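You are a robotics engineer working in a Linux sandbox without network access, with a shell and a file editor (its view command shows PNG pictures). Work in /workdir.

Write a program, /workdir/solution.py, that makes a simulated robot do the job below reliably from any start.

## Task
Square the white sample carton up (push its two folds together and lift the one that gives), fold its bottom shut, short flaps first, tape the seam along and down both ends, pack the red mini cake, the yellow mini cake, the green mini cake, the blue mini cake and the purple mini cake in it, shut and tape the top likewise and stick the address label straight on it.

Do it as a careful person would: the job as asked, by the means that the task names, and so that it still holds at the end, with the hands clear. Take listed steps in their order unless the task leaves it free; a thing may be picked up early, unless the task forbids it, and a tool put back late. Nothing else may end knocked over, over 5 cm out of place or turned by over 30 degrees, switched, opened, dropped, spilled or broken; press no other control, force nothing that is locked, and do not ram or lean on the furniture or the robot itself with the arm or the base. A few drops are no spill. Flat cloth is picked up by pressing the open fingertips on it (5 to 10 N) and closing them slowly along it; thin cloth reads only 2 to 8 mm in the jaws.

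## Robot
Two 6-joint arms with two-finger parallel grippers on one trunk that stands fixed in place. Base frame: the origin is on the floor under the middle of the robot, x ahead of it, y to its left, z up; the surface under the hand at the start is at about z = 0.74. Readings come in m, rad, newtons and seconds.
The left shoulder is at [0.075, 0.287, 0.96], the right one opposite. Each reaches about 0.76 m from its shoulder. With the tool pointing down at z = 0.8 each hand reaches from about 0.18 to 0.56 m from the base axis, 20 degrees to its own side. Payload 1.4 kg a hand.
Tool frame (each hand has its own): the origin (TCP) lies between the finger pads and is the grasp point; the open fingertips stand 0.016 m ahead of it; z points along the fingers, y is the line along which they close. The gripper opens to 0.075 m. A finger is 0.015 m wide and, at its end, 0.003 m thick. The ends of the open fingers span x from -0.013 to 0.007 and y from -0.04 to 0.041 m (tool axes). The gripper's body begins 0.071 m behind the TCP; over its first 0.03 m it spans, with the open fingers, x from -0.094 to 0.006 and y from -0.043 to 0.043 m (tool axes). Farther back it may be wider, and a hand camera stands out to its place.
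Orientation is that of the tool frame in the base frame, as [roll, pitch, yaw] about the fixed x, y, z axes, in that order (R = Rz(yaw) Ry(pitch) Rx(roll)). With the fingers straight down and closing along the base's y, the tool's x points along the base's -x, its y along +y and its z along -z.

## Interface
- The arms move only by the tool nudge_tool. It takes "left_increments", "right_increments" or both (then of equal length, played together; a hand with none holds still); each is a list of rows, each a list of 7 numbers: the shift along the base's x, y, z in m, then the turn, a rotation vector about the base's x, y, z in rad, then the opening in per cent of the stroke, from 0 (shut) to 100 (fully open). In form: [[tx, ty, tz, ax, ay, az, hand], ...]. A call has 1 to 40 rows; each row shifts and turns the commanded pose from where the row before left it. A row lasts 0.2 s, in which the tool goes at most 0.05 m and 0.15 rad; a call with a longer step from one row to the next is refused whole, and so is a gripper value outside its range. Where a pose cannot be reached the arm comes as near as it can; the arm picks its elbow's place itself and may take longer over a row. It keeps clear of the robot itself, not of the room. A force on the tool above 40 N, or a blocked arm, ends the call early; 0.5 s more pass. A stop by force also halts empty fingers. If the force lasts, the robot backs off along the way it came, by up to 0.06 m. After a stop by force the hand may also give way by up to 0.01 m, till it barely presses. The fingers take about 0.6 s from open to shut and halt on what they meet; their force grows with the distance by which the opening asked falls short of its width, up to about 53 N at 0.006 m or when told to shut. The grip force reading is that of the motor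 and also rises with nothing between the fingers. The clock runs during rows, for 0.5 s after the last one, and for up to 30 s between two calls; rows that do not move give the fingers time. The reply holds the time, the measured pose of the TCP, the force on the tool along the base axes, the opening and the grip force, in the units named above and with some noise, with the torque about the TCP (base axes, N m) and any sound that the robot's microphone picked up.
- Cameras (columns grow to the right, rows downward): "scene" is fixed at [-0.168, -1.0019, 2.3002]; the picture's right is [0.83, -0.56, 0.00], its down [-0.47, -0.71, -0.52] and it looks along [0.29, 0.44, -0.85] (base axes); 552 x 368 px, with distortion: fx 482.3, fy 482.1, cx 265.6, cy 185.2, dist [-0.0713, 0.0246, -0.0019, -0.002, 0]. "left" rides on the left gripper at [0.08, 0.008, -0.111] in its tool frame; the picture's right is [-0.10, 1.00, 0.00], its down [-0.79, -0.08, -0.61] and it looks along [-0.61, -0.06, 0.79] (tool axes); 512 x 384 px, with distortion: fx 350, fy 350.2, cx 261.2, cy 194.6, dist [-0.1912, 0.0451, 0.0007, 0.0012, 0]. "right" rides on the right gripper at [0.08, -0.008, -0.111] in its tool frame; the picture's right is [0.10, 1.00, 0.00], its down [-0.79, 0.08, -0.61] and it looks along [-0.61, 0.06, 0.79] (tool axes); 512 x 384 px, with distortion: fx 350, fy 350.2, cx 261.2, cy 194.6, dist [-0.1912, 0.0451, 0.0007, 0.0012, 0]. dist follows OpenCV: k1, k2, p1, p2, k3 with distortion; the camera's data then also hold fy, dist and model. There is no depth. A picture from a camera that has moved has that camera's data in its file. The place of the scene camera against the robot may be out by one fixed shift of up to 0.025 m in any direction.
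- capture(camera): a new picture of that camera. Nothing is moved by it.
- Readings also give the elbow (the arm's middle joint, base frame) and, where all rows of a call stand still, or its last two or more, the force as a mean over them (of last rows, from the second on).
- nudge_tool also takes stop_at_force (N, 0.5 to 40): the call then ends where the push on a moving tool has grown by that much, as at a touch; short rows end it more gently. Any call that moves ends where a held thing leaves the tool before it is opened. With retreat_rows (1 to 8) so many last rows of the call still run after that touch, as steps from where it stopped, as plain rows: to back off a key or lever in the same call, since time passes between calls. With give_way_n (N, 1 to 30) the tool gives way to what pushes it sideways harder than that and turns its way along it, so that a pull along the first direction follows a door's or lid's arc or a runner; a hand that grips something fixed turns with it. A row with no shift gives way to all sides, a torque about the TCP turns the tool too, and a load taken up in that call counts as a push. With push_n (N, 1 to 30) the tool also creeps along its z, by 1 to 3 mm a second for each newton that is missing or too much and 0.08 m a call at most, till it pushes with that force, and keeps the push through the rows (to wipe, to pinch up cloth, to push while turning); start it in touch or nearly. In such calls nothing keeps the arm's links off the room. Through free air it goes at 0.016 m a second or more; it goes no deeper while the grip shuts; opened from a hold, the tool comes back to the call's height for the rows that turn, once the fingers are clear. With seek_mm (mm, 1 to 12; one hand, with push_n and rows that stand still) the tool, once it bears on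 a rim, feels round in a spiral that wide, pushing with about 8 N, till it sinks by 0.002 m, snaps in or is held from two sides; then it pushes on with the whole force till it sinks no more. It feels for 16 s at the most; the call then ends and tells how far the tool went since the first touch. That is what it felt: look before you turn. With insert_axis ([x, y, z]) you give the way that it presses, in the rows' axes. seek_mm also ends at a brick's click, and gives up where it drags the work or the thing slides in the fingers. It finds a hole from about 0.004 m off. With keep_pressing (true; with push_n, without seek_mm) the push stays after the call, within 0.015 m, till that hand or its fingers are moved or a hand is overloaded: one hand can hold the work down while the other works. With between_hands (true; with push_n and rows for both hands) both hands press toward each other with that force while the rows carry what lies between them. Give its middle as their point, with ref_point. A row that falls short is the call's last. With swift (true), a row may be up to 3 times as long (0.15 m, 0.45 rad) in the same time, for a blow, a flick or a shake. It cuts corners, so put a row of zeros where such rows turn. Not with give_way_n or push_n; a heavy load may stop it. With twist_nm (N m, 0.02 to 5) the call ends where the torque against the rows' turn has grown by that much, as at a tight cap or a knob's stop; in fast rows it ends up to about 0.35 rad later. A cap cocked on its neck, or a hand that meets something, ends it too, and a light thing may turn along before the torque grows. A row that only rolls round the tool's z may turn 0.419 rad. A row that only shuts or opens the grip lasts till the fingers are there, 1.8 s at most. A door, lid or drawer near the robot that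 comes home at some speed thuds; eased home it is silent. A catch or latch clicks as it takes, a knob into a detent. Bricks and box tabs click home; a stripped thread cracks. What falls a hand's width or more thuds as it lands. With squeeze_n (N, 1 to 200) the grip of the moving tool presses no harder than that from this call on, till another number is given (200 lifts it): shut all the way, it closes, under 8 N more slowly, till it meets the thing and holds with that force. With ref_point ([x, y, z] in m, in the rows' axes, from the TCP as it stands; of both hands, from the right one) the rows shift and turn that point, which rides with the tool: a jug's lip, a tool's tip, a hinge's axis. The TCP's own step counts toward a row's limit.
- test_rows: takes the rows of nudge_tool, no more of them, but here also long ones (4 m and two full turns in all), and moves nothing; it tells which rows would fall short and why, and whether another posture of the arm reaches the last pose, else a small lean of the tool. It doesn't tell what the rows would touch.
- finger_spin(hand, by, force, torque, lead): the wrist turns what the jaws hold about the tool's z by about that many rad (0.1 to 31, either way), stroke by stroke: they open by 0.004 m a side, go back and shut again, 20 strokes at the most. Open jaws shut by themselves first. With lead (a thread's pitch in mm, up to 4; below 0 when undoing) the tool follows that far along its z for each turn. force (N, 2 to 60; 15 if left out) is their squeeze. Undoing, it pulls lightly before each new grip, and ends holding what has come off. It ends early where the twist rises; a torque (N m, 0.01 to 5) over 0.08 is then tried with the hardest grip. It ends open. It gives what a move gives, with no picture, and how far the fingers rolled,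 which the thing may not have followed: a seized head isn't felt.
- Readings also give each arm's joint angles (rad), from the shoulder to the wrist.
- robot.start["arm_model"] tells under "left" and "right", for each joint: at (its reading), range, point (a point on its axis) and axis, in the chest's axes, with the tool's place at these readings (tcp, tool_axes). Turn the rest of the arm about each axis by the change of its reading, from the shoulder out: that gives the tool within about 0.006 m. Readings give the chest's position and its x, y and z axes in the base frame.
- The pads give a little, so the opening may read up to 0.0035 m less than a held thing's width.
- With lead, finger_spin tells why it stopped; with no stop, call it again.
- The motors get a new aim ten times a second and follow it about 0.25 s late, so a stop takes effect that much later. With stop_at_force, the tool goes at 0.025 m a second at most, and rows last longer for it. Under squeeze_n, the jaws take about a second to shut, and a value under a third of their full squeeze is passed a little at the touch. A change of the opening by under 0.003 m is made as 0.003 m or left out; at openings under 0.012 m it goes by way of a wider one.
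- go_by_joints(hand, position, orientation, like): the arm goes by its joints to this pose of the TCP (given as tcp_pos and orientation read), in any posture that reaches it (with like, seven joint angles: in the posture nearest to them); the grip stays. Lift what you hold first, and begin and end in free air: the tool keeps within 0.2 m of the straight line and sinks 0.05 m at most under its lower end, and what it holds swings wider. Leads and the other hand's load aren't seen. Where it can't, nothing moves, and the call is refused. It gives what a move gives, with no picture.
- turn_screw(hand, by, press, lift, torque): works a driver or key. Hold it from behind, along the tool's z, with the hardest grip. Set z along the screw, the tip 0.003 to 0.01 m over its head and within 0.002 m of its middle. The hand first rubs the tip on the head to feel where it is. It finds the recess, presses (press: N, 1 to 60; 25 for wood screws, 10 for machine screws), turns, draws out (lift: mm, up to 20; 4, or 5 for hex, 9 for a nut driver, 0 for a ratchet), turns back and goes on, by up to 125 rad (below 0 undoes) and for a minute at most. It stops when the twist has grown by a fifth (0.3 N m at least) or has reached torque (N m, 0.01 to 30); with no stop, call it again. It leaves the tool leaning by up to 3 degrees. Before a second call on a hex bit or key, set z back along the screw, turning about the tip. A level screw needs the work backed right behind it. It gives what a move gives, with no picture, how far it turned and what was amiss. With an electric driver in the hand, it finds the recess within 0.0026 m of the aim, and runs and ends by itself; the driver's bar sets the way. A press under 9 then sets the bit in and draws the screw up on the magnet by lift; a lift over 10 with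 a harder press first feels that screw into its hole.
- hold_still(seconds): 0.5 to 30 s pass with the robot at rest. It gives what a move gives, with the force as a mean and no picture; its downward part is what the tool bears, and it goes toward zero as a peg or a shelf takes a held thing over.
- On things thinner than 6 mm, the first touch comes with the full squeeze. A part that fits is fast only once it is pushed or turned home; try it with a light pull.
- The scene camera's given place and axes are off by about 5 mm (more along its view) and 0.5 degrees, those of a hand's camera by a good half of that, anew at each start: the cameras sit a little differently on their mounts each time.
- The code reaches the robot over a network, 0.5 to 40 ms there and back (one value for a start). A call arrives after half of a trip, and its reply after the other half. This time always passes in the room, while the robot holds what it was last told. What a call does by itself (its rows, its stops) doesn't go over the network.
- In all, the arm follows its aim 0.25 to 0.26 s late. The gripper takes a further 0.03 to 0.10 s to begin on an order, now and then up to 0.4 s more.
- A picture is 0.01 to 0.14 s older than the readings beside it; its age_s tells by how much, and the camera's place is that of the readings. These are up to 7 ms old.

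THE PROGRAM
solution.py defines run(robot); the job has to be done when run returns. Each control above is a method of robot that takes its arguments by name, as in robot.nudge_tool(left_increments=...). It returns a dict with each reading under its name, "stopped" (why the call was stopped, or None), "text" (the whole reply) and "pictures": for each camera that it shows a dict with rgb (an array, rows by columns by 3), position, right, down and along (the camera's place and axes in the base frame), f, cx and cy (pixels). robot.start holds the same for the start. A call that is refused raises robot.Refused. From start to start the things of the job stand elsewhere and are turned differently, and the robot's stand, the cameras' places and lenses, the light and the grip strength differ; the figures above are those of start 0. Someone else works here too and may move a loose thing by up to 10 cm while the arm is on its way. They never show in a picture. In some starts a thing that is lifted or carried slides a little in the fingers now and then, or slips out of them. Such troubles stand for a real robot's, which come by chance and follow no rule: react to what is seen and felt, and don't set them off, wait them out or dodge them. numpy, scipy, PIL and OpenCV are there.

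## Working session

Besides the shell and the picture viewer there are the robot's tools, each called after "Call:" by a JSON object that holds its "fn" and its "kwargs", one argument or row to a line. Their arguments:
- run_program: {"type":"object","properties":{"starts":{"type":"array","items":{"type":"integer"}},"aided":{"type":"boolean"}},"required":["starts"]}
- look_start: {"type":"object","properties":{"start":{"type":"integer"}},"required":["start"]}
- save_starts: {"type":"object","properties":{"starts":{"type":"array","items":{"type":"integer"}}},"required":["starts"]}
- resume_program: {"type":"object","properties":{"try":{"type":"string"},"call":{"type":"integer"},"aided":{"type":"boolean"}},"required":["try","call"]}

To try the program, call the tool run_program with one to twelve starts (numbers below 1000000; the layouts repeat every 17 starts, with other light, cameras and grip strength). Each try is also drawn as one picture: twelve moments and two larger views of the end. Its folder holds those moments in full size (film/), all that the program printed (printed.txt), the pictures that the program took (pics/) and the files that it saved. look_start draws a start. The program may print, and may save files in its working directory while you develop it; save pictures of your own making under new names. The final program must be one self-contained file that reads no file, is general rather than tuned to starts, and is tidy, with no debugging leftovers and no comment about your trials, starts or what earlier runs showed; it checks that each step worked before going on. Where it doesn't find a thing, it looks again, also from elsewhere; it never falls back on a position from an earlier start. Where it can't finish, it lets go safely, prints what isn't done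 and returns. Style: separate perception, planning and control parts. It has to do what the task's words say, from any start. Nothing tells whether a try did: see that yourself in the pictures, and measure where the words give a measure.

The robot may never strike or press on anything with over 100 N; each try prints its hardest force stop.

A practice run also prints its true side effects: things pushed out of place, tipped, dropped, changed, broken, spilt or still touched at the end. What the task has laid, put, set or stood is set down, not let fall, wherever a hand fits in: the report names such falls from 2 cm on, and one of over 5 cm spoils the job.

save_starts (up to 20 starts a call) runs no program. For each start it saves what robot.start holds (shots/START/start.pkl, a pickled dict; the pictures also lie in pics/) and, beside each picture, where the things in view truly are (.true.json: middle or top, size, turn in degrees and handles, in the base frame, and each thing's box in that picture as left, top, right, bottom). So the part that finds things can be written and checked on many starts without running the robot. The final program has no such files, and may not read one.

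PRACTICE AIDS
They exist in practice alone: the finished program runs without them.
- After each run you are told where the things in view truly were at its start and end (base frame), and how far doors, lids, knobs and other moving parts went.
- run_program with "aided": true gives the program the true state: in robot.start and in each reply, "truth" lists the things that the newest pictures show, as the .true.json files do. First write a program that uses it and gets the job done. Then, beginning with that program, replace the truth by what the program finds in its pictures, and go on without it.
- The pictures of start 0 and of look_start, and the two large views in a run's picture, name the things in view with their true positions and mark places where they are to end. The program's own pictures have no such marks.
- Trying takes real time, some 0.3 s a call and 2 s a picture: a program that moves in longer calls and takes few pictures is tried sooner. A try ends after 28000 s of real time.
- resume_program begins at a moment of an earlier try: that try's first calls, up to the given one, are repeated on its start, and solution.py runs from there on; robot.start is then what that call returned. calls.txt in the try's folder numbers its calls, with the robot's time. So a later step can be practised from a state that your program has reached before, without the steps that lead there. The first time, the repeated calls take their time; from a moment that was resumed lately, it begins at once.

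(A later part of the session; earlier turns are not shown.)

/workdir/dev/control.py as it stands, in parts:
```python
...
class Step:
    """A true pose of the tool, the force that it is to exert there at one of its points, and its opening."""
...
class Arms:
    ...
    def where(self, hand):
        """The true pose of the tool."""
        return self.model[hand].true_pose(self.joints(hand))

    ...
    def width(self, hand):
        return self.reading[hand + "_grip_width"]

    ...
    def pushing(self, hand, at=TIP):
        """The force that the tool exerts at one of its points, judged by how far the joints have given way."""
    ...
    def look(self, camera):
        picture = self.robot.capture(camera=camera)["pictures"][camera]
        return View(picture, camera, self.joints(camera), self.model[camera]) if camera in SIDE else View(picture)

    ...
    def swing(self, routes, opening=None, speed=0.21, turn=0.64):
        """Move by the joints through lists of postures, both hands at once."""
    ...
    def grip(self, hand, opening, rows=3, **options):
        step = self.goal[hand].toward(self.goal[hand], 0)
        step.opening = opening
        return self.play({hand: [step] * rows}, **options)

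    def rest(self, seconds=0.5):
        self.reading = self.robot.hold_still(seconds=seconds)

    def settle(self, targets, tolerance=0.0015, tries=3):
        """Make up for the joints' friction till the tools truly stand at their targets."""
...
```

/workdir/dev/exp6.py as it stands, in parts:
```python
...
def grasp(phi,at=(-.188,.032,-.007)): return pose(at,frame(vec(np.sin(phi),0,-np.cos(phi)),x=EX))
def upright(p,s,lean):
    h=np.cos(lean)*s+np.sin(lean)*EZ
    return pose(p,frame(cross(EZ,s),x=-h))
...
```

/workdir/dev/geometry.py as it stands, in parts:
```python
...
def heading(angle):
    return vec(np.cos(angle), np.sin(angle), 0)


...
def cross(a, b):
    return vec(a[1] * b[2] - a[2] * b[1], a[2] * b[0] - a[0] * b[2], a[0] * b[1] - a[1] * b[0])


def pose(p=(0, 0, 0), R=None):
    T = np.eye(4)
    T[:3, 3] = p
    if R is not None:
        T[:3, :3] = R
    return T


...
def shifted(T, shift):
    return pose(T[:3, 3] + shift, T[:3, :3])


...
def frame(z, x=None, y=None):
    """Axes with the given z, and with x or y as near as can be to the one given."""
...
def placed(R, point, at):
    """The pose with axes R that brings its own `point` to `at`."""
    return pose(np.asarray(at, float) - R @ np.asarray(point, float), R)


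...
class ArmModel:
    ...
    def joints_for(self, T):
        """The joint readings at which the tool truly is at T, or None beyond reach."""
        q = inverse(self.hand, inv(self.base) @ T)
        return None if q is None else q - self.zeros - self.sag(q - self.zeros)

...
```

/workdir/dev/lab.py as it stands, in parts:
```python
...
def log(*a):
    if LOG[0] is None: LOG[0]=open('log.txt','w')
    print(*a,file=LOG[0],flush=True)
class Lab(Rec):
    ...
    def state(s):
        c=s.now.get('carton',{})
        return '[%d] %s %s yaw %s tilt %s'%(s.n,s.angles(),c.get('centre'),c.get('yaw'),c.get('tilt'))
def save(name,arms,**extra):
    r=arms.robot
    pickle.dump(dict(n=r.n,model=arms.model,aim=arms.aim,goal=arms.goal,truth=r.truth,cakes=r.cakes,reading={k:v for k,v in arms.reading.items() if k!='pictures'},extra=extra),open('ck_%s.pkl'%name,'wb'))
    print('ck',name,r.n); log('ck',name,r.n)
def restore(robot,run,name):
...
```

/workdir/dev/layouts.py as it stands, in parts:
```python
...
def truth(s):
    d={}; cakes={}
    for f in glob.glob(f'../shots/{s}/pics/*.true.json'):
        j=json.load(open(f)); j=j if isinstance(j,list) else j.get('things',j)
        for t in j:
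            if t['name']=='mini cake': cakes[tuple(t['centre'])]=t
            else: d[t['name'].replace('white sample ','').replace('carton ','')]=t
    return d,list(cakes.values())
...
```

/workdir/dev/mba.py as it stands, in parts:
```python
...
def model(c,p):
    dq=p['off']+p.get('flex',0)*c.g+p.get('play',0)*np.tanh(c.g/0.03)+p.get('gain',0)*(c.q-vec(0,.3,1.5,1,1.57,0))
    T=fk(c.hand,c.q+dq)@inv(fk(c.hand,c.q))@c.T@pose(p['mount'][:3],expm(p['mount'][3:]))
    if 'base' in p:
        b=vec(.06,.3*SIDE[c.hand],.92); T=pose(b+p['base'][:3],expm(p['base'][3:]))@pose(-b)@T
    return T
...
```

```bash
cd /workdir; cat dev/rec.py dev/mont.py dev/exp5.py; cat runs/017_start3/log.txt | head -40; ls runs/017_start3 runs/017_start3/pics runs/017_start3/film; ls shots | head -30; cat shots/3/pics/*scene*.true.json | head -c 3500
```

```text
import pickle, numpy as np, os
class Rec:
    """dev wrapper: records all calls"""
    def __init__(s,robot):
        s.r=robot; s.start=robot.start; s.Refused=robot.Refused; s.n=0
        s.f=open('rec.pkl','wb'); s.dump('start',{},robot.start)
    def dump(s,name,kw,r):
        pickle.dump((s.n,name,kw,r),s.f); s.f.flush()
    def __getattr__(s,name):
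        def f(**kw):
            s.n+=1
            r=getattr(s.r,name)(**kw); s.dump(name,kw,r); return r
        return f
def rundir(run):
    import glob
    run=str(run); a,_,b=run.partition('_')
    return sorted(glob.glob(f'/workdir/runs/{int(a):03d}_'+(f'start{b}' if b else '*')))[0]
def load(run):
    out=[]
    with open(rundir(run)+'/rec.pkl','rb') as f:
        while True:
            try: out.append(pickle.load(f))
            except (EOFError,pickle.UnpicklingError): break
    return out
import sys,glob,cv2,numpy as np
# usage: mont.py run pattern cols scale [first last]
from rec import rundir; run=rundir(sys.argv[1])
fs=sorted(glob.glob(run+'/'+sys.argv[2]+'.png')); cols=int(sys.argv[3]); sc=float(sys.argv[4])
if len(sys.argv)>5: fs=fs[int(sys.argv[5]):(int(sys.argv[6]) if len(sys.argv)>6 else None)]
ims=[]
for f in fs:
    im=cv2.imread(f); im=cv2.resize(im,None,fx=sc,fy=sc,interpolation=cv2.INTER_AREA if sc<1 else cv2.INTER_CUBIC)
    cv2.putText(im,f.split('/')[-1][:-4],(3,14),0,0.5,(0,255,255),1); ims.append(im)
H=max(i.shape[0] for i in ims);W=max(i.shape[1] for i in ims)
ims=[np.pad(i,((0,H-i.shape[0]),(0,W-i.shape[1]),(0,0))) for i in ims]
while len(ims)%cols: ims.append(np.zeros_like(ims[0]))
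cv2.imwrite('/workdir/tmp/m.png',np.vstack([np.hstack(ims[i:i+cols]) for i in range(0,len(ims),cols)]))
print(len(fs))
from lab import *
def run(robot):
    r,arms,_=restore(robot,'12_3','up')
    u=heading(-90*DEG); v=cross(EZ,u); o=vec(.374,-.226,TABLE_Z)
    P=lambda a,b,z: o+a*u+b*v+z*EZ
    def hand(h,tilt,at,x):
        z=-EZ*np.cos(tilt)+SIDE[h]*u*np.sin(tilt)
        return placed(frame(z,x=x),TIP,at)
    L=lambda a,z,t: hand('left',t*DEG,P(a,0,z),-v)
    R=lambda a,z,t: hand('right',t*DEG,P(a,0,z),-v)
    def show(tag):
        log(tag,r.state(),*[((tip(f(h))-o)@np.c_[u,v,EZ]*1000).round(1) for h in SIDE for f in (arms.where,)],arms.pushing('right').round(1))
    arms.look('scene'); show('start')
    def arc(th,F,tilt=15):
        t=th*DEG; arms.go('right',Step(R(.123+.172*np.cos(t),.003+.172*np.sin(t),tilt),F*unit(-EZ-.15*u)),speed=.05); show((th,F))
    arc(112,8,25)
    arms.go('left',L(-.15,.03,32),L(-.22,.12,32),L(-.35,.15,32))
    arms.look('scene')
    for top,hold in ((128,.5),(128,20),(145,.5)):
        for th in np.arange(116,top+1,4): arc(th,6)
        arc(top,6); arms.rest(hold); show('held')
        for th in np.arange(top-4,101,-4): arc(th,2)
        arc(104,6)
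    save('over',arms)
    for th in (100,95,90,85,80,75,70,65,60): arc(th,0,25)
    arms.go('right',shifted(arms.aimed('right'),.03*EZ)); arms.rest(1); show('free'); arms.rest(20); show('20s')
    arms.look('scene')
    save('free',arms)
over 79 roller [ 0.397 -0.468  0.787] lean 71 err [-0.003 -0.001 -0.001] push [ 0.6 -0.2 -0.2] [0.37, -0.179, 0.749] []
touch 80 roller [ 0.399 -0.468  0.768] lean 70 err [-0.003 -0.002 -0.001] push [ 3.  -1.6 -4.3] [0.37, -0.179, 0.749] []
press 81 roller [ 0.395 -0.464  0.762] lean 71 err [-0.004 -0.001 -0.004] push [ 1.9 -1.2 -8.4] [0.37, -0.179, 0.749] []
-0.455 82 roller [ 0.396 -0.458  0.762] lean 70 err [-0.003  0.001 -0.004] push [-1.2  1.  -3.6] [0.37, -0.179, 0.749] []
-0.435 83 roller [ 0.397 -0.438  0.762] lean 70 err [-0.003  0.001 -0.003] push [-1.8  1.1 -2.9] [0.37, -0.179, 0.749] []
-0.415 84 roller [ 0.397 -0.418  0.762] lean 70 err [-0.004  0.001 -0.004] push [-1.2  0.9 -3.8] [0.37, -0.179, 0.749] []
-0.395 85 roller [ 0.398 -0.398  0.763] lean 70 err [-0.004  0.001 -0.003] push [-1.3  0.9 -3.7] [0.37, -0.179, 0.749] []
-0.375 86 roller [ 0.397 -0.377  0.763] lean 70 err [-0.003  0.001 -0.003] push [-1.4  0.8 -3.6] [0.37, -0.179, 0.749] []
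-0.355 87 roller [ 0.398 -0.358  0.763] lean 70 err [-0.004  0.    -0.003] push [-2.3  1.2 -2.5] [0.37, -0.179, 0.749] []
ck laid 89
('lift', 0) 90 roller [ 0.4   -0.358  0.764] lean 69 err [-0.003 -0.002 -0.001] push [-1.2  0.9  1.8] [0.37, -0.179, 0.749] []
('lift', 0.02) 91 roller [ 0.397 -0.357  0.781] lean 70 err [-0.003 -0.001 -0.001] push [-2.2  1.3  3.4] [0.37, -0.179, 0.749] []
('lift', 0.04) 92 roller [ 0.397 -0.358  0.8  ] lean 70 err [-0.003 -0.002 -0.001] push [-2.4  1.4  3.8] [0.37, -0.179, 0.749] []
('lift', 0.06) 93 roller [ 0.398 -0.356  0.821] lean 70 err [-0.003 -0.001 -0.   ] push [-1.7  1.   2.7] [0.37, -0.179, 0.749] []
('lean', 85) 95 roller [ 0.4   -0.357  0.824] lean 84 err [-0.004 -0.003 -0.001] push [-1.   0.4  1.4] [0.37, -0.179, 0.749] []
('lean', 100) 96 roller [ 0.395 -0.352  0.822] lean 100 err [-0.004 -0.003 -0.001] push [-0.1 -0.1  0.8] [0.37, -0.179, 0.749] []
('lean', 115) 97 roller [ 0.397 -0.354  0.822] lean 115 err [-0.003 -0.003 -0.002] push [-0.6 -0.4  1.8] [0.37, -0.179, 0.749] []
('lift', 0.08) 99 roller [ 0.398 -0.354  0.837] lean 115 err [-0.002 -0.002 -0.001] push [-2.7 -1.7  3.9] [0.37, -0.179, 0.749] []
('lift', 0.1) 100 roller [ 0.399 -0.355  0.858] lean 115 err [-0.003 -0.003 -0.001] push [-2.4 -1.4  3.5] [0.37, -0.179, 0.749] []
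('lift', 0.13) 101 roller [ 0.399 -0.355  0.888] lean 115 err [-0.003 -0.002 -0.001] push [-2.3 -1.4  3.4] [0.37, -0.179, 0.749] []
runs/017_start3:
calls.txt
ck_laid.pkl
film
film.png
log.txt
pics
printed.txt
rec.pkl
solution.py

runs/017_start3/film:
00_40s.png
01_46s.png
02_58s.png
03_66s.png
04_71s.png
05_77s.png
06_82s.png
07_86s.png
08_90s.png
09_96s.png
10_100s.png
11_100s.png

runs/017_start3/pics:
090_left.json
090_left.png
095_scene.json
095_scene.png
105_scene.json
105_scene.png
106_left.json
106_left.png
111_scene.json
111_scene.png
116_scene.json
116_scene.png
120_scene.json
120_scene.png
0
1
10
11
12
13
14
15
16
2
3
4
5
6
7
8
9
{"time_s": 0.0, "things": [{"name": "white sample carton", "centre": [0.372, -0.214, 0.742], "size": [0.24, 0.101, 0.004], "yaw": -88.0, "tilt": 0, "foot_top_z": [0.74, 0.743]}, {"name": "mini cake", "centre": [0.294, 0.19, 0.76], "size": [0.055, 0.055, 0.04], "yaw": 18.0, "tilt": 0, "foot_top_z": [0.74, 0.78], "box": [105, 105, 128, 127]}, {"name": "white sample carton inside", "top": [0.327, -0.216, 0.828], "size": [0.228, 0.158], "yaw": -88.0}, {"name": "mini cake", "centre": [0.327, 0.031, 0.76], "size": [0.055, 0.055, 0.04], "yaw": -106.0, "tilt": 0, "foot_top_z": [0.74, 0.78], "box": [139, 130, 163, 155]}, {"name": "mini cake", "centre": [0.42, -0.016, 0.76], "size": [0.055, 0.055, 0.04], "yaw": -171.0, "tilt": 0, "foot_top_z": [0.74, 0.78], "box": [182, 127, 206, 152]}, {"name": "mini cake", "centre": [0.541, -0.087, 0.76], "size": [0.055, 0.055, 0.04], "yaw": 9.0, "tilt": 0, "foot_top_z": [0.74, 0.78], "box": [241, 126, 264, 150]}, {"name": "mini cake", "centre": [0.376, 0.221, 0.76], "size": [0.055, 0.055, 0.04], "yaw": -108.0, "tilt": 0, "foot_top_z": [0.74, 0.78], "box": [131, 91, 153, 112]}, {"name": "address label", "centre":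 [0.537, 0.071, 0.815], "size": [0.076, 0.114, 0.0], "yaw": -88.0, "tilt": 0, "foot_top_z": [0.814, 0.816], "box": [191, 78, 245, 104]}, {"name": "white sample carton left bottom flap", "centre": [0.28, -0.183, 0.749], "handles": [[0.247, -0.212, 0.75]], "moves": "turns", "axis": [0.04, -1.0, 0.03], "pivot": [0.323, -0.181, 0.749], "now": 0.0, "shut_open": [90.0, 0.0], "box": [135, 177, 207, 240]}, {"name": "white sample carton left wall", "centre": [0.37, -0.179, 0.749], "moves": "turns", "axis": [-1.0, -0.04, 0.0], "pivot": [0.374, -0.264, 0.75], "now": 2.0, "shut_open": [90.0, 0.0], "box": [170, 161, 246, 220]}, {"name": "white sample carton front bottom flap", "centre": [0.278, -0.218, 0.742], "handles": [[0.242, -0.181, 0.742]], "moves": "turns", "axis": [-0.04, 1.0, 0.0], "pivot": [0.321, -0.216, 0.742], "now": 0.0, "shut_open": [90.0, 0.0], "box": [134, 195, 205, 268]}, {"name": "white sample carton left top flap", "centre": [0.46, -0.175, 0.749], "handles": [[0.495, -0.174, 0.749]], "moves": "turns", "axis": [-0.04, 1.0, -0.03], "pivot": [0.417, -0.177, 0.749], "now": 0.0, "shut_open": [90.0, 0.0], "box": [208, 149, 279, 201]}, {"name": "white sample carton front top flap", "centre": [0.465, -0.21, 0.742], "handles": [[0.5, -0.209, 0.742]], "moves": "turns", "axis": [0.04, -1.0, 0.0], "pivot": [0.422, -0.212, 0.742], "now": 0.0, "shut_open": [90.0, 0.0], "box": [239, 149, 280, 201]}, {"name": "white sample carton back bottom flap", "centre": [0.285, -0.388, 0.752], "handles": [[0.252, -0.428, 0.752]], "moves": "turns", "axis": [0.04, -1.0, 0.0], "pivot": [0.328, -0.386, 0.752], "now": 0.0, "shut_open": [90.0, 0.0], "box": [167, 223, 276, 335]}, {"name": "white sample carton back wall", "centre": [0.379, -0.384, 0.752], "moves": "turns", "axis": [-1.0, -0.04, 0.0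], "pivot": [0.384, -0.504, 0.75], "now": 178.0, "shut_open": [90.0, 0.0], "box": [206, 201, 324, 310]}, {"name": "white sample carton right bottom flap", "centre": [0.29, -0.423, 0.745], "handles": [[0.255, -0.397, 0.744]], "moves": "turns", "axis": [-0.04, 1.0, -0.03], "pivot": [0.334, -0.421, 0.745], "now": -0.0, "shut_open": [90.0, 0.0], "box": [235, 308, 277, 336]}]}
```

```bash
cd /workdir; ls runs/016_start3/pics runs/015_start3/pics; cd dev; python mont.py 16 'pics/*left' 2 1.5 -2; cp ../tmp/m.png ../tmp/m1.png; python mont.py 17 'pics/10*' 2 1.4
```

```text
runs/015_start3/pics:
063_right.json
063_right.png
067_right.json
067_right.png
070_right.json
070_right.png
074_right.json
074_right.png

runs/016_start3/pics:
063_scene.json
063_scene.png
068_right.json
068_right.png
075_scene.json
075_scene.png
076_right.json
076_right.png
081_scene.json
081_scene.png
084_left.json
084_left.png
088_left.json
088_left.png
2
2
```

View /workdir/tmp/m1.png

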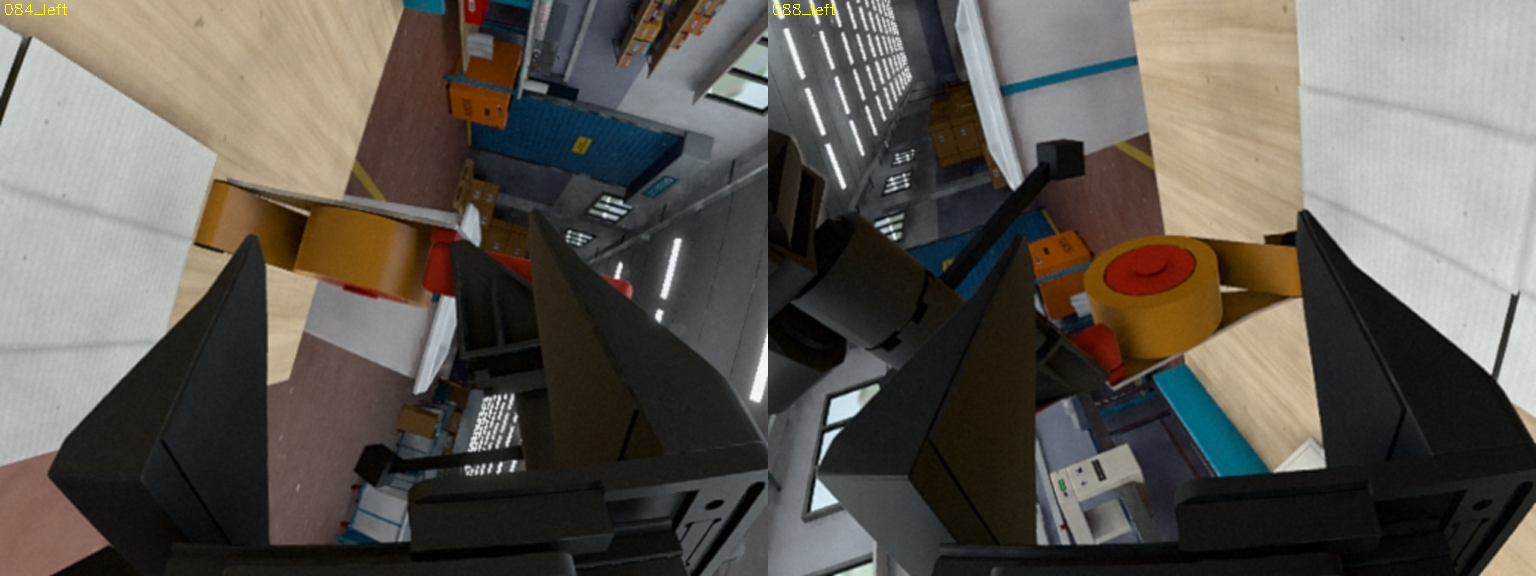

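View /workdir/tmp/m.png

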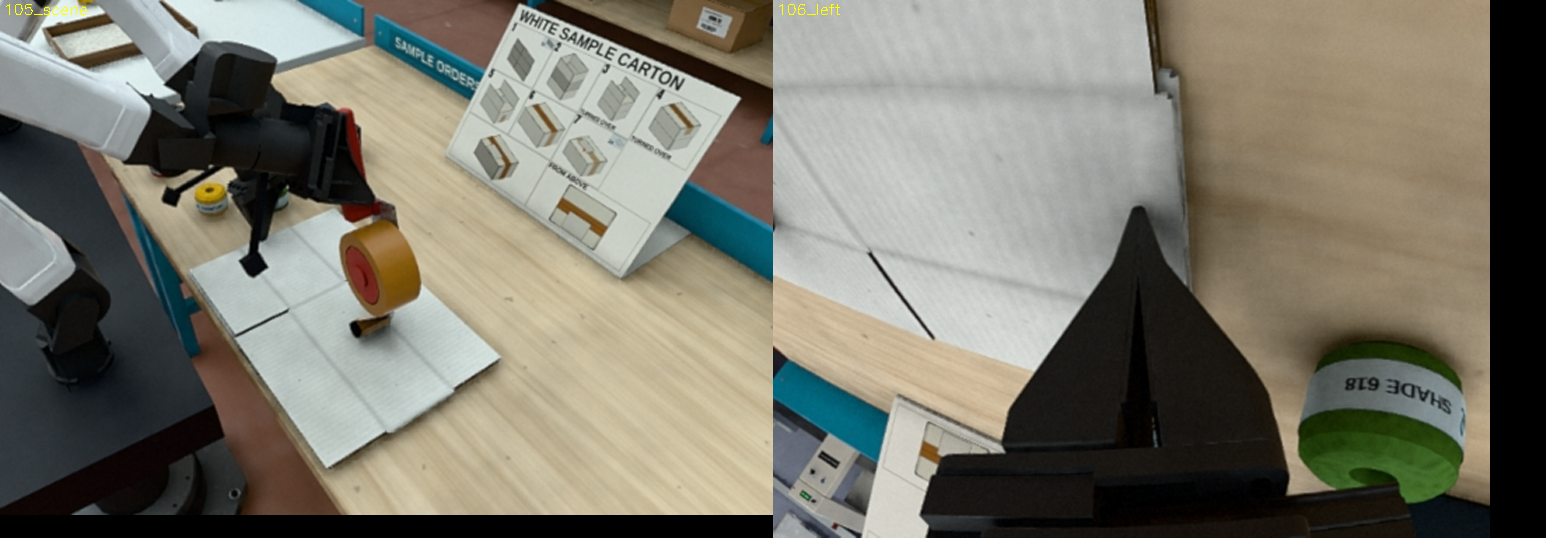

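```bash
cd /workdir/dev; python mont.py 15 'pics/*right' 2 1.5; cat ../runs/017_start3/calls.txt | tail -30 | cut -c1-200
```

```text
4
73 71.4 s go_by_joints
74 72.4 s hold_still
75 72.4 s capture
76 73.4 s go_by_joints
77 75.3 s nudge_tool
78 76.7 s nudge_tool
79 76.7 s capture
80 78.0 s nudge_tool
81 79.0 s nudge_tool
82 79.9 s nudge_tool
83 81.0 s nudge_tool
84 82.2 s nudge_tool
85 83.3 s nudge_tool
86 84.4 s nudge_tool
87 85.6 s nudge_tool
88 85.6 s capture
89 85.6 s capture
90 86.6 s nudge_tool
91 87.7 s nudge_tool
92 88.9 s nudge_tool
93 90.1 s nudge_tool
94 90.1 s capture
95 92.0 s nudge_tool
96 94.0 s nudge_tool
97 95.9 s nudge_tool
98 95.9 s capture
99 97.1 s nudge_tool
100 98.2 s nudge_tool
101 99.5 s nudge_tool
102 99.5 s capture
```

View /workdir/tmp/m.png

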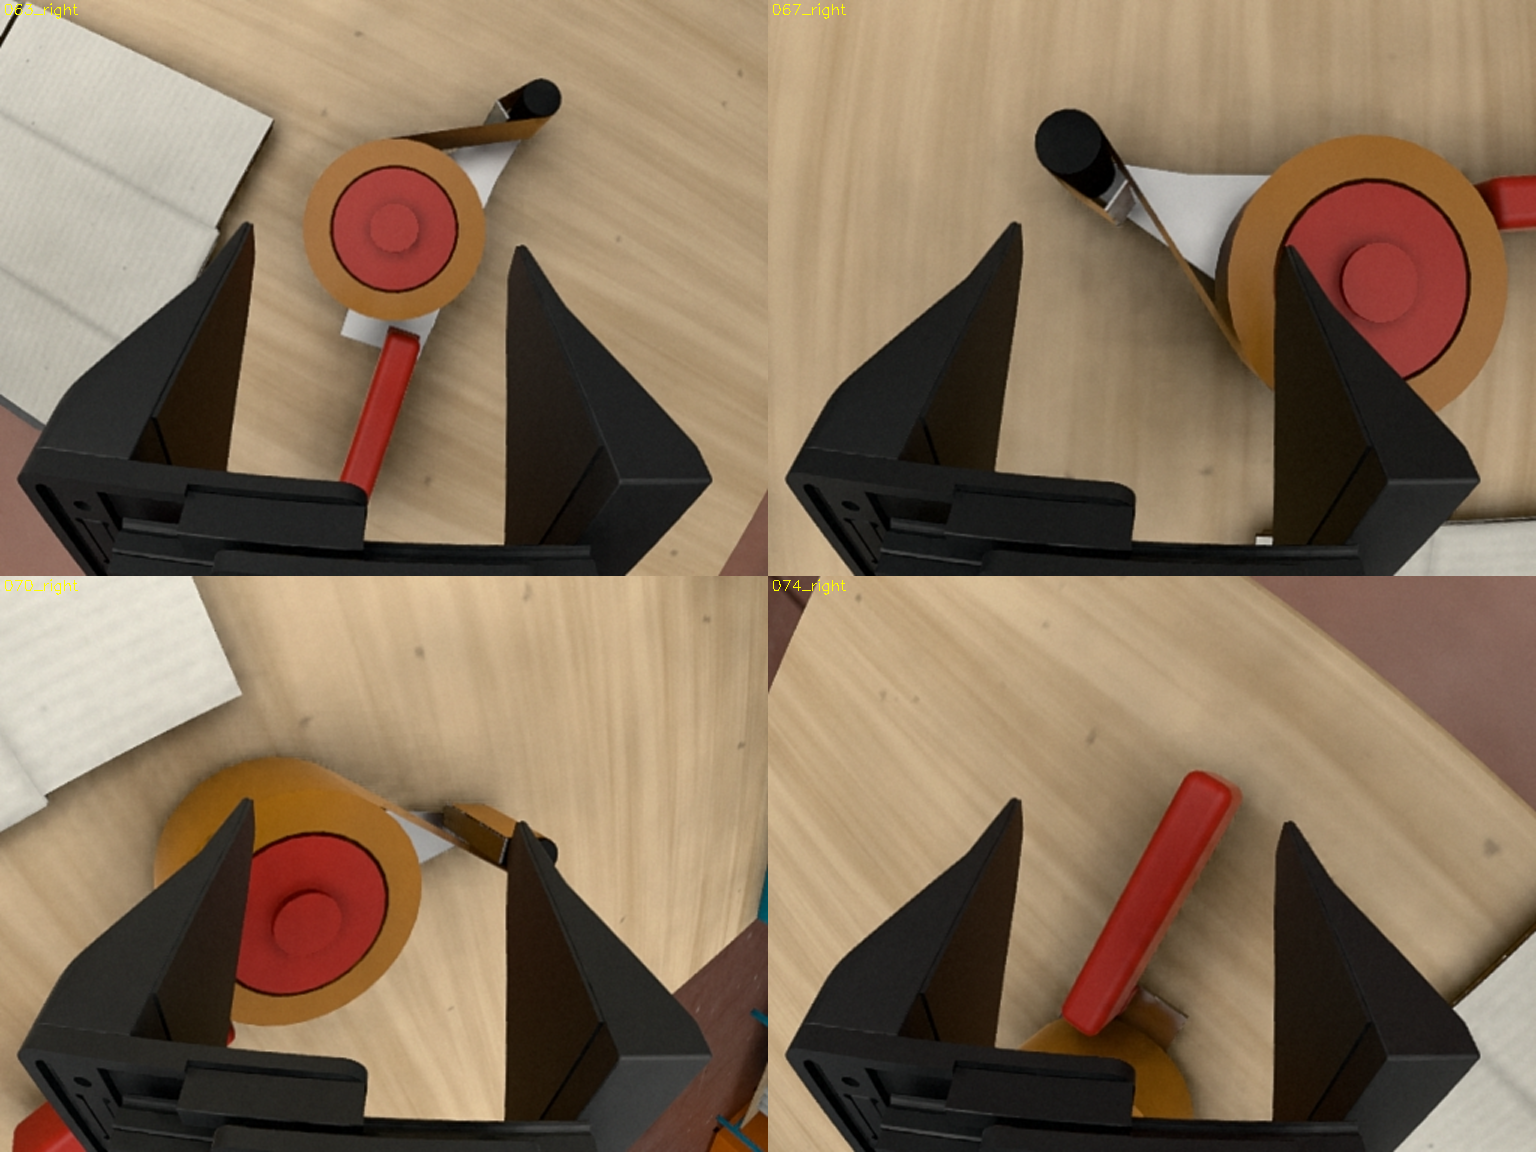

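```bash
cd /workdir/dev; cat > exp8.py <<'EOF'
from exp6 import *
def run(robot):
    r,arms,_=restore(robot,'17_3','laid'); views=[]
    H=grasp(25*DEG); com=tf(inv(H),(-.125,.045,0)); m=arms.model['right']; m.load=(.42,com); RP=inv(H)[:3,3]
    def show(tag):
        W=arms.where('right')@inv(H); g=r.now.get('red tape gun',{}); c=r.now.get('left wall',{})
        log(tag,r.n,'roller',W[:3,3],'lean %.0f'%(np.arctan2(-W[2,0],-W[1,0])/DEG),'err',tf(W,(-.1415,.0505,0))-g.get('centre',np.nan),'push',arms.pushing('right',RP).round(1),'w',arms.width('right'),c.get('centre'),[k for k in r.now if 'tape' in k and 'gun' not in k])
    def S(y,z,lean,F=(0,0,0),x=.40): return Step(upright(vec(x,y,z),EY,lean*DEG)@H,F,RP)
    z=.7645
    arms.go('right',S(-.355,.78,70))
    for lean,F in ((80,20),(110,10),(126,7)):
        arms.go('right',S(-.44,.785,lean)); show(('over',lean))
        arms.go('right',S(-.44,z,lean),speed=.04); show('touch')
        arms.go('right',S(-.44,z,lean,-F*EZ)); arms.rest(1.5); show('press')
        for y in (-.42,-.39,-.36):
            arms.go('right',S(y,z,lean,-F*EZ),speed=.03); show(round(y,3))
        arms.look('scene')
        arms.go('right',S(y,z,lean),S(y,.785,lean),speed=.04); show('lift')
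        arms.look('scene')
        save('t%d'%lean,arms)
EOF
cat > ../solution.py <<'EOF'
import sys
sys.path.insert(0,'/workdir/dev')
from exp8 import run
EOF
```

```text
(no output)
```

Call:
{"fn": "resume_program", "kwargs": {
  "try": "017_start3",
  "call": 89,
  "aided": true
}}

```text
start 3: the program ran to its end; ended at 126 s after 31 calls; force stops 0; side effects: so carton left is still touched; so gun is still touched; picture: runs/018_start3/film.png
truly, at the start (base frame, m): white sample carton middle [0.372, -0.214, 0.742], turned -88.0 degrees; mini cake middle [0.294, 0.19, 0.76], turned 18.0 degrees; white sample carton inside top [0.327, -0.216, 0.828], turned -88.0 degrees; mini cake middle [0.327, 0.031, 0.76], turned -106.0 degrees; mini cake middle [0.42, -0.016, 0.76], turned -171.0 degrees; mini cake middle [0.541, -0.087, 0.76], turned 9.0 degrees; mini cake middle [0.376, 0.221, 0.76], turned -108.0 degrees; address label middle [0.537, 0.071, 0.815], turned -88.0 degrees; white sample carton left bottom flap middle [0.28, -0.183, 0.749], turned to 0.0 degrees (shut 90.0, open 0.0); white sample carton left wall middle [0.37, -0.179, 0.749], turned to 2.0 degrees (shut 90.0, open 0.0); white sample carton front bottom flap middle [0.278, -0.218, 0.742], turned to 0.0 degrees (shut 90.0, open 0.0); white sample carton left top flap middle [0.46, -0.175, 0.749], turned to 0.0 degrees (shut 90.0, open 0.0); white sample carton front top flap middle [0.465, -0.21, 0.742], turned to 0.0 degrees (shut 90.0, open 0.0); white sample carton back bottom flap middle [0.285, -0.388, 0.752], turned to 0.0 degrees (shut 90.0, open 0.0); white sample carton back wall middle [0.379, -0.384, 0.752], turned to 178.0 degrees (shut 90.0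, open 0.0); white sample carton right bottom flap middle [0.29, -0.423, 0.745], turned to -0.0 degrees (shut 90.0, open 0.0)
truly, at the end (base frame, m): white sample carton middle [0.372, -0.215, 0.742], turned -88.0 degrees; mini cake middle [0.42, -0.016, 0.76], turned -171.0 degrees; mini cake middle [0.541, -0.087, 0.76], turned 9.0 degrees; address label middle [0.537, 0.071, 0.815], turned -88.0 degrees; red tape gun middle [0.4, -0.481, 0.866], turned 90.0 degrees; white sample carton left wall middle [0.37, -0.18, 0.749], turned to 2.0 degrees (shut 90.0, open 0.0); white sample carton left bottom flap middle [0.281, -0.183, 0.749], turned to 0.0 degrees (shut 90.0, open 0.0); white sample carton left top flap middle [0.46, -0.176, 0.749], turned to 0.0 degrees (shut 90.0, open 0.0); white sample carton front bottom flap middle [0.278, -0.219, 0.742], turned to 0.0 degrees (shut 90.0, open 0.0); white sample carton front top flap middle [0.466, -0.211, 0.742], turned to 0.0 degrees (shut 90.0, open 0.0); white sample carton right wall middle [0.38, -0.42, 0.745], turned to 2.0 degrees (shut 90.0, open 0.0); white sample carton right top flap middle [0.47, -0.416, 0.745], turned to -0.0 degrees (shut 90.0, open 0.0); white sample carton back wall middle [0.379, -0.384, 0.752], turned to 178.0 degrees (shut 90.0, open 0.0); white sample carton back top flap middle [0.473, -0.38, 0.752], turned to 0.0 degrees (shut 90.0, open 0.0); white sample carton right bottom flap middle [0.291, -0.423, 0.745], turned to -0.0 degrees (shut 90.0, open 0.0); white sample carton back bottom flap middle [0.285, -0.388, 0.752], turned to 0.0 degrees (shut 90.0, open 0.0)
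truly, parts that move: white sample carton left bottom flap turns from 90 (shut) to 0 (open) degrees: 0 at the start, 0 to 0 on the way, 0 at the end; white sample carton left wall turns from 90 (shut) to 0 (open) degrees: 2 at the start, 2 to 2 on the way, 2 at the end; white sample carton front bottom flap turns from 90 (shut) to 0 (open) degrees: 0 at the start, 0 to 0 on the way, 0 at the end; white sample carton left top flap turns from 90 (shut) to 0 (open) degrees: 0 at the start, 0 to 0 on the way, 0 at the end; white sample carton front top flap turns from 90 (shut) to 0 (open) degrees: 0 at the start, 0 to 0 on the way, 0 at the end; white sample carton back bottom flap turns from 90 (shut) to 0 (open) degrees: 0 at the start, 0 to 0 on the way, 0 at the end; white sample carton back wall turns from 90 (shut) to 0 (open) degrees: 178 at the start, 178 to 178 on the way, 178 at the end; white sample carton right bottom flap turns from 90 (shut) to 0 (open) degrees: -0 at the start, -0 to -0 on the way, -0 at the end
ck t80 100
ck t110 110
ck t126 120
```

```bash
cd /workdir/dev; cat ../runs/018_start3/log.txt; python mont.py 18 'pics/*scene' 3 0.95 -6
```

```text
('over', 80) 91 roller [ 0.398 -0.438  0.784] lean 80 err [-0.003 -0.001 -0.001] push [ 0.5 -0.  -0.5] w 0.0217 [0.37, -0.179, 0.749] []
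touch 92 roller [ 0.401 -0.439  0.767] lean 80 err [-0.002 -0.002 -0.001] push [ 1.6 -0.4 -2.3] w 0.0217 [0.37, -0.179, 0.749] []
press 94 roller [ 0.389 -0.431  0.755] lean 82 err [-0.008  0.    -0.011] push [ -0.3  -0.2 -19.2] w 0.0217 [0.37, -0.179, 0.749] []
-0.42 95 roller [ 0.39  -0.428  0.756] lean 79 err [-0.006  0.003 -0.01 ] push [ -1.8   0.9 -16.4] w 0.0217 [0.37, -0.179, 0.749] []
-0.39 96 roller [ 0.386 -0.408  0.754] lean 77 err [-0.007  0.004 -0.012] push [ -2.4   1.7 -15.2] w 0.0217 [0.37, -0.179, 0.749] []
-0.36 97 roller [ 0.386 -0.382  0.755] lean 77 err [-0.007  0.003 -0.011] push [ -2.4   1.8 -15.4] w 0.0217 [0.37, -0.179, 0.749] []
lift 99 roller [ 0.398 -0.361  0.78 ] lean 80 err [-0.002 -0.001 -0.002] push [-2.3  0.7  3.8] w 0.0217 [0.37, -0.179, 0.749] []
ck t80 100
('over', 110) 101 roller [ 0.399 -0.44   0.785] lean 110 err [-0.003 -0.003 -0.001] push [-0.2  0.1  0. ] w 0.0217 [0.37, -0.179, 0.749] []
touch 102 roller [ 0.402 -0.442  0.768] lean 110 err [-0.003 -0.002 -0.002] push [ 0.7  0.5 -1.2] w 0.0217 [0.37, -0.179, 0.749] []
press 104 roller [ 0.399 -0.446  0.762] lean 109 err [-0.002 -0.004 -0.003] push [ 0.5  0.2 -9.5] w 0.0217 [0.37, -0.179, 0.749] []
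-0.42 105 roller [ 0.402 -0.432  0.762] lean 109 err [-0.002 -0.002 -0.003] push [  1.    0.7 -10.8] w 0.0217 [0.37, -0.179, 0.749] []
-0.39 106 roller [ 0.403 -0.404  0.762] lean 108 err [-0.002 -0.003 -0.003] push [  0.8   0.8 -10.5] w 0.0217 [0.37, -0.179, 0.749] []
-0.36 107 roller [ 0.401 -0.371  0.761] lean 108 err [-0.003 -0.002 -0.003] push [  1.3   0.9 -11. ] w 0.0217 [0.37, -0.179, 0.749] []
lift 109 roller [ 0.397 -0.361  0.78 ] lean 110 err [-0.002 -0.002 -0.001] push [0.  0.  0.6] w 0.0217 [0.37, -0.179, 0.749] []
ck t110 110
('over', 126) 111 roller [ 0.399 -0.44   0.786] lean 125 err [-0.002 -0.003 -0.002] push [0.1 0.2 0.2] w 0.0217 [0.37, -0.18, 0.749] []
touch 112 roller [ 0.401 -0.443  0.768] lean 125 err [-0.002 -0.003 -0.002] push [ 0.5  0.5 -0.4] w 0.0217 [0.37, -0.18, 0.749] []
press 114 roller [ 0.401 -0.448  0.761] lean 124 err [-0.002 -0.004 -0.003] push [ 0.2  0.2 -6.4] w 0.0217 [0.37, -0.18, 0.749] []
-0.42 115 roller [ 0.401 -0.427  0.76 ] lean 125 err [-0.001 -0.003 -0.004] push [ 0.8  0.5 -7.1] w 0.0217 [0.37, -0.18, 0.749] []
-0.39 116 roller [ 0.401 -0.397  0.761] lean 125 err [-0.001 -0.004 -0.003] push [ 0.9  0.6 -7.3] w 0.0217 [0.37, -0.18, 0.749] []
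-0.36 117 roller [ 0.4   -0.366  0.761] lean 125 err [-0.001 -0.003 -0.003] push [ 1.   0.7 -7.4] w 0.0217 [0.37, -0.18, 0.749] []
lift 119 roller [ 0.399 -0.357  0.782] lean 127 err [-0.001 -0.001 -0.001] push [-0.8 -0.6  0.6] w 0.0217 [0.37, -0.18, 0.749] []
ck t126 120
6
```

View /workdir/tmp/m.png

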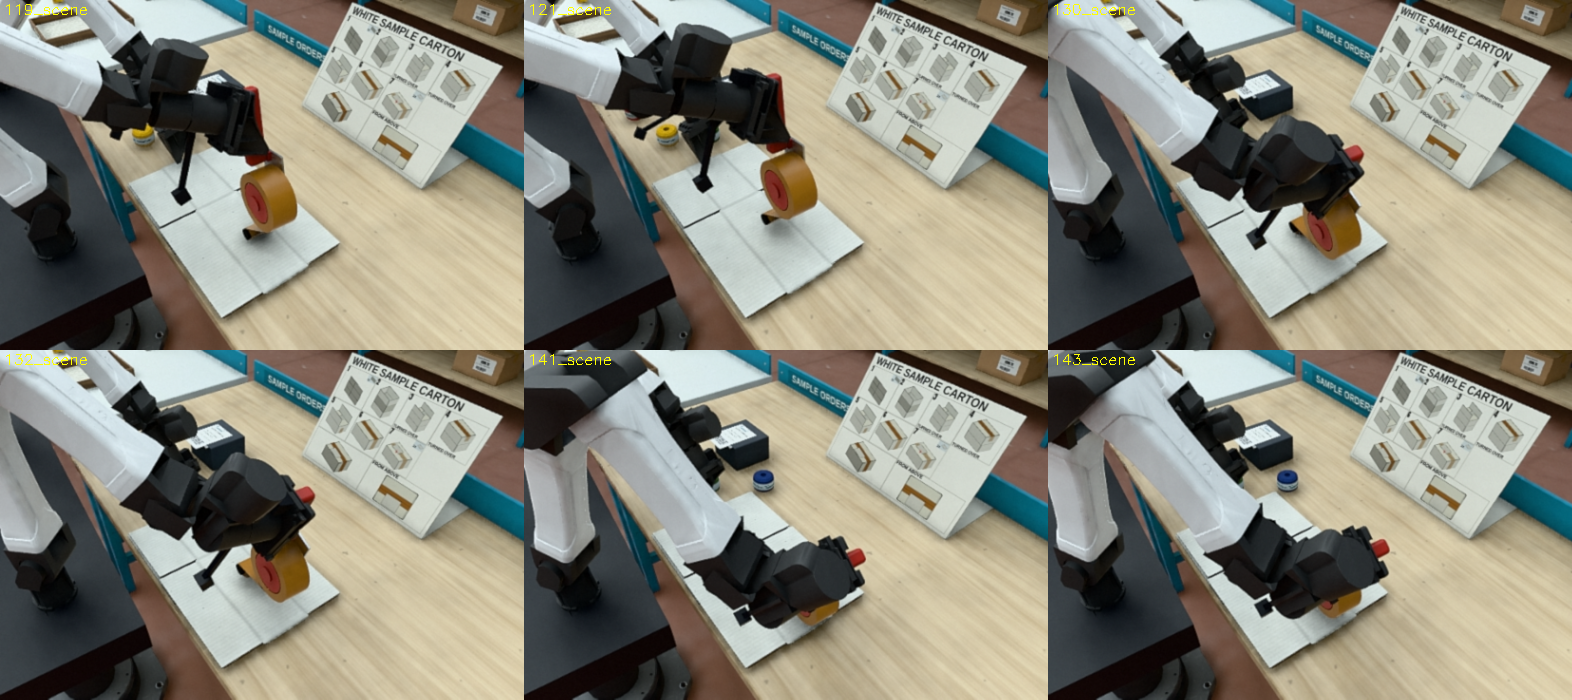

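```bash
cd /workdir/dev; cat ../runs/014_start3/log.txt | tail -14; cat > exp9.py <<'EOF'
from exp6 import *
def run(robot):
    r,arms,_=restore(robot,'14_3','over')
    u=heading(-90*DEG); v=cross(EZ,u); o=vec(.374,-.226,TABLE_Z)
    P=lambda a,b,z: o+a*u+b*v+z*EZ
    def hand(h,tilt,at,x):
        z=-EZ*np.cos(tilt)+SIDE[h]*u*np.sin(tilt)
        return placed(frame(z,x=x),TIP,at)
    L=lambda a,z,t: hand('left',t*DEG,P(a,0,z),-v)
    R=lambda a,z,t: hand('right',t*DEG,P(a,0,z),-v)
    arms.go('right',*[R(.123+.172*np.cos(t),.003+.172*np.sin(t),25) for t in np.radians([100,95,90,85,80,75])],speed=.05)
    arms.go('right',R(.24,.2,25)); arms.look('scene'); log(r.state())
    save('square',arms)
    g=r.truth['red tape gun']; G=pose(g['centre'],rz(g['yaw']*DEG))@pose((.1415,-.0505,0)); log(g)
    H=grasp(25*DEG); T=G@H; com=tf(inv(H),(-.125,.045,0)); m=arms.model['right']; RP=inv(H)[:3,3]
    def show(tag):
        W=arms.where('right')@inv(H); g=r.now.get('red tape gun',{})
        log(tag,r.state(),'roller',W[:3,3],'err',tf(W,(-.1415,.0505,0))-g.get('centre',np.nan),'push',arms.pushing('right',RP).round(1),[k for k in r.now if 'tape' in k and 'gun' not in k])
    arms.go('right',R(.3,.2,10))
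    arms.swing({'right':[m.joints_for(shifted(T,.14*EZ))]},opening={'right':.05})
    arms.go('right',T); arms.settle({'right':T})
    arms.grip('right',0,5); m.load=(.42,com)
    arms.go('right',shifted(T,.07*EZ),speed=.05)
    arms.go('left',L(-.16,.1,32),L(-.128,.085,32)); arms.look('scene')
    save('held',arms)
    def S(x,y,F=(0,0,0)): return Step(pose((x,y,.828),rz(70*DEG))@H,F,RP)
    y=r.truth['carton']['centre'][1]-.1235-.012
    arms.go('right',S(.36,y-.03)); show('near'); arms.look('scene')
    arms.go('right',S(.36,y),speed=.03); show('touch')
    arms.go('right',S(.36,y,7*EY)); arms.rest(1); show('press')
    for x in (.38,.40,.42,.45): arms.go('right',S(x,y,7*EY),speed=.03); show(x)
    arms.look('scene'); save('laid',arms)
    arms.go('right',S(x,y),S(x+.02,y-.02),speed=.03); show('off')
    arms.look('scene')
EOF
sed -i 's/exp8/exp9/' ../solution.py
```

```text
(np.int64(113), 2) [135] ktf=0.5 kw=65.3 fbf=0.5 lw=114.7 rbf=0.2 rw=114.7 [0.374, -0.223, 0.742] yaw -90.0 tilt 0 [-348.9    1.9  146.7] [ 54.8  -0.5 153.1] [ 0.2 -0.8  2.4]
(np.int64(109), 2) [136] ktf=0.5 kw=69.6 fbf=0.5 lw=110.4 rbf=0.2 rw=110.4 [0.374, -0.223, 0.742] yaw -90.0 tilt 0 [-348.9    1.9  146.7] [ 65.9   0.2 159.1] [ 0.2 -0.6  1.5]
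(np.int64(105), 2) [137] ktf=0.5 kw=73.8 fbf=0.5 lw=106.2 rbf=0.2 rw=106.2 [0.374, -0.223, 0.742] yaw -90.0 tilt 0 [-348.9    1.9  146.7] [ 77.   -0.  163.2] [ 0.1 -0.6  1.3]
(104, 6) [138] ktf=0.5 kw=74.8 fbf=0.5 lw=105.2 rbf=0.2 rw=105.2 [0.374, -0.223, 0.742] yaw -90.0 tilt 0 [-348.9    1.9  146.7] [ 79.7   1.  161.7] [ 0.  -0.2 -1.3]
ck over 138
(100, 0) [139] ktf=0.5 kw=82.4 fbf=0.5 lw=97.6 rbf=0.2 rw=97.6 [0.374, -0.223, 0.742] yaw -90.0 tilt 0 [-348.9    1.9  146.7] [ 94.   -0.3 174.1] [-0.1  0.5 -0.9]
(95, 0) [140] ktf=0.5 kw=86.2 fbf=0.5 lw=93.8 rbf=0.2 rw=93.8 [0.374, -0.223, 0.742] yaw -90.0 tilt 0 [-348.9    1.9  146.7] [107.6  -0.  176.2] [-0.2  0.2 -0.8]
(90, 0) [141] ktf=0.5 kw=86.9 fbf=0.5 lw=93.1 rbf=0.2 rw=93.1 [0.374, -0.223, 0.742] yaw -90.0 tilt 0 [-348.9    1.9  146.7] [122.1   0.1 177.6] [-0.3  0.1 -1.1]
(85, 0) [142] ktf=0.5 kw=86.9 fbf=0.5 lw=93.1 rbf=0.2 rw=93.1 [0.374, -0.223, 0.742] yaw -90.0 tilt 0 [-348.9    1.9  146.7] [136.1   0.8 176.8] [-0.3 -0.1 -0.8]
(80, 0) [143] ktf=0.5 kw=86.9 fbf=0.5 lw=93.1 rbf=0.2 rw=93.1 [0.374, -0.223, 0.742] yaw -90.0 tilt 0 [-348.9    1.9  146.7] [151.2   0.1 175. ] [-0.3 -0.1 -0.9]
(75, 0) [144] ktf=0.5 kw=86.9 fbf=0.5 lw=93.1 rbf=0.2 rw=93.1 [0.374, -0.223, 0.742] yaw -90.0 tilt 0 [-348.9    1.9  146.7] [166.4   0.4 171.2] [-0.3  0.  -0.8]
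(70, 0) [145] ktf=0.5 kw=86.9 lw=93.1 rbf=0.2 rw=93.1 [0.374, -0.223, 0.742] yaw -90.0 tilt 0 [-348.9    1.9  146.7] [180.9   1.  167.6] [-0.4  0.2 -1.2]
(65, 0) [146] ktf=0.5 kw=86.9 lw=93.1 rbf=0.2 rw=93.1 [0.374, -0.223, 0.742] yaw -90.0 tilt 0 [-348.9    1.9  146.7] [195.    0.7 161.5] [-0.4  0.2 -1.1]
(60, 0) [147] ktf=0.5 kw=86.9 lw=93.1 rbf=0.2 rw=93.1 [0.374, -0.223, 0.742] yaw -90.0 tilt 0 [-348.9    1.9  146.7] [207.5   1.  154.5] [-0.4  0.  -0.8]
```

Call:
{"fn": "resume_program", "kwargs": {
  "try": "014_start3",
  "call": 138,
  "aided": true
}}

```text
start 3: the program crashed; ended at 147 s after 1 calls; force stops 0; side effects: none; picture: runs/019_start3/film.png
truly, at the start (base frame, m): white sample carton middle [0.372, -0.214, 0.742], turned -88.0 degrees; mini cake middle [0.294, 0.19, 0.76], turned 18.0 degrees; white sample carton inside top [0.327, -0.216, 0.828], turned -88.0 degrees; mini cake middle [0.327, 0.031, 0.76], turned -106.0 degrees; mini cake middle [0.42, -0.016, 0.76], turned -171.0 degrees; mini cake middle [0.541, -0.087, 0.76], turned 9.0 degrees; mini cake middle [0.376, 0.221, 0.76], turned -108.0 degrees; address label middle [0.537, 0.071, 0.815], turned -88.0 degrees; white sample carton left bottom flap middle [0.28, -0.183, 0.749], turned to 0.0 degrees (shut 90.0, open 0.0); white sample carton left wall middle [0.37, -0.179, 0.749], turned to 2.0 degrees (shut 90.0, open 0.0); white sample carton front bottom flap middle [0.278, -0.218, 0.742], turned to 0.0 degrees (shut 90.0, open 0.0); white sample carton left top flap middle [0.46, -0.175, 0.749], turned to 0.0 degrees (shut 90.0, open 0.0); white sample carton front top flap middle [0.465, -0.21, 0.742], turned to 0.0 degrees (shut 90.0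, open 0.0); white sample carton back bottom flap middle [0.285, -0.388, 0.752], turned to 0.0 degrees (shut 90.0, open 0.0); white sample carton back wall middle [0.379, -0.384, 0.752], turned to 178.0 degrees (shut 90.0, open 0.0); white sample carton right bottom flap middle [0.29, -0.423, 0.745], turned to -0.0 degrees (shut 90.0, open 0.0)
truly, at the end (base frame, m): white sample carton middle [0.374, -0.223, 0.742], turned -90.0 degrees; mini cake middle [0.294, 0.19, 0.76], turned 18.0 degrees; mini cake middle [0.327, 0.031, 0.76], turned -106.0 degrees; mini cake middle [0.42, -0.014, 0.76], turned -170.0 degrees; mini cake middle [0.376, 0.221, 0.76], turned -108.0 degrees; address label middle [0.537, 0.071, 0.815], turned -88.0 degrees; white sample carton right wall middle [0.373, -0.34, 0.829], turned to 93.1 degrees (shut 90.0, open 0.0); white sample carton right top flap middle [0.463, -0.341, 0.828], turned to 0.0 degrees (shut 90.0, open 0.0); white sample carton right bottom flap middle [0.283, -0.34, 0.828], turned to 0.2 degrees (shut 90.0, open 0.0); white sample carton back wall middle [0.374, -0.214, 0.915], turned to 86.9 degrees (shut 90.0, open 0.0); white sample carton back top flap middle [0.468, -0.215, 0.915], turned to 0.5 degrees (shut 90.0, open 0.0); white sample carton back bottom flap middle [0.28, -0.213, 0.915], turned to 0.0 degrees (shut 90.0, open 0.0); label feeder middle [0.563, 0.072, 0.777], turned -88.0 degrees; white sample carton left wall middle [0.374, -0.097, 0.828], turned to 93.1 degrees (shut 90.0, open 0.0); white sample carton left bottom flap middle [0.285, -0.096, 0.828], turned to -0.0 degrees (shut 90.0, open 0.0); white sample carton front bottom flap middle [0.28, -0.223, 0.742], turned to 0.5 degrees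 (shut 90.0, open 0.0)
truly, parts that move: white sample carton left bottom flap turns from 90 (shut) to 0 (open) degrees: 0 at the start, 0 to 0 on the way, -0 at the end; white sample carton left wall turns from 90 (shut) to 0 (open) degrees: 2 at the start, 2 to 135 on the way, 93.1 at the end; white sample carton front bottom flap turns from 90 (shut) to 0 (open) degrees: 0 at the start, 0 to 0.5 on the way, 0.5 at the end; white sample carton left top flap turns from 90 (shut) to 0 (open) degrees: 0 at the start, 0 to 0 on the way, 0 at the end; white sample carton front top flap turns from 90 (shut) to 0 (open) degrees: 0 at the start, 0 to 0 on the way, 0 at the end; white sample carton back bottom flap turns from 90 (shut) to 0 (open) degrees: 0 at the start, 0 to 0 on the way, 0 at the end; white sample carton back wall turns from 90 (shut) to 0 (open) degrees: 178 at the start, 45 to 178 on the way, 86.9 at the end; white sample carton right bottom flap turns from 90 (shut) to 0 (open) degrees: -0 at the start, -0 to 0.2 on the way, 0.2 at the end
Traceback (most recent call last):
  File "/workdir/dev/exp9.py", line 12, in run
    arms.go('right',R(.24,.2,25)); arms.look('scene'); log(r.state())
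    ~~~~~~~^^^^^^^^^^^^^^^^^^^^^^
  File "/workdir/dev/control.py", line 128, in go
    return self.follow({hand: path}, **options)
           ~~~~~~~~~~~^^^^^^^^^^^^^^^^^^^^^^^^^
  File "/workdir/dev/control.py", line 118, in follow
    d, sent = difference(a.T, b.T), difference(self.command_for(hand, a), self.command_for(hand, b))
                                                                          ~~~~~~~~~~~~~~~~^^^^^^^^^
  File "/workdir/dev/control.py", line 86, in command_for
    raise Failure("a pose is beyond the reach of the %s arm" % hand)
geometry.Failure: a pose is beyond the reach of the right arm
```

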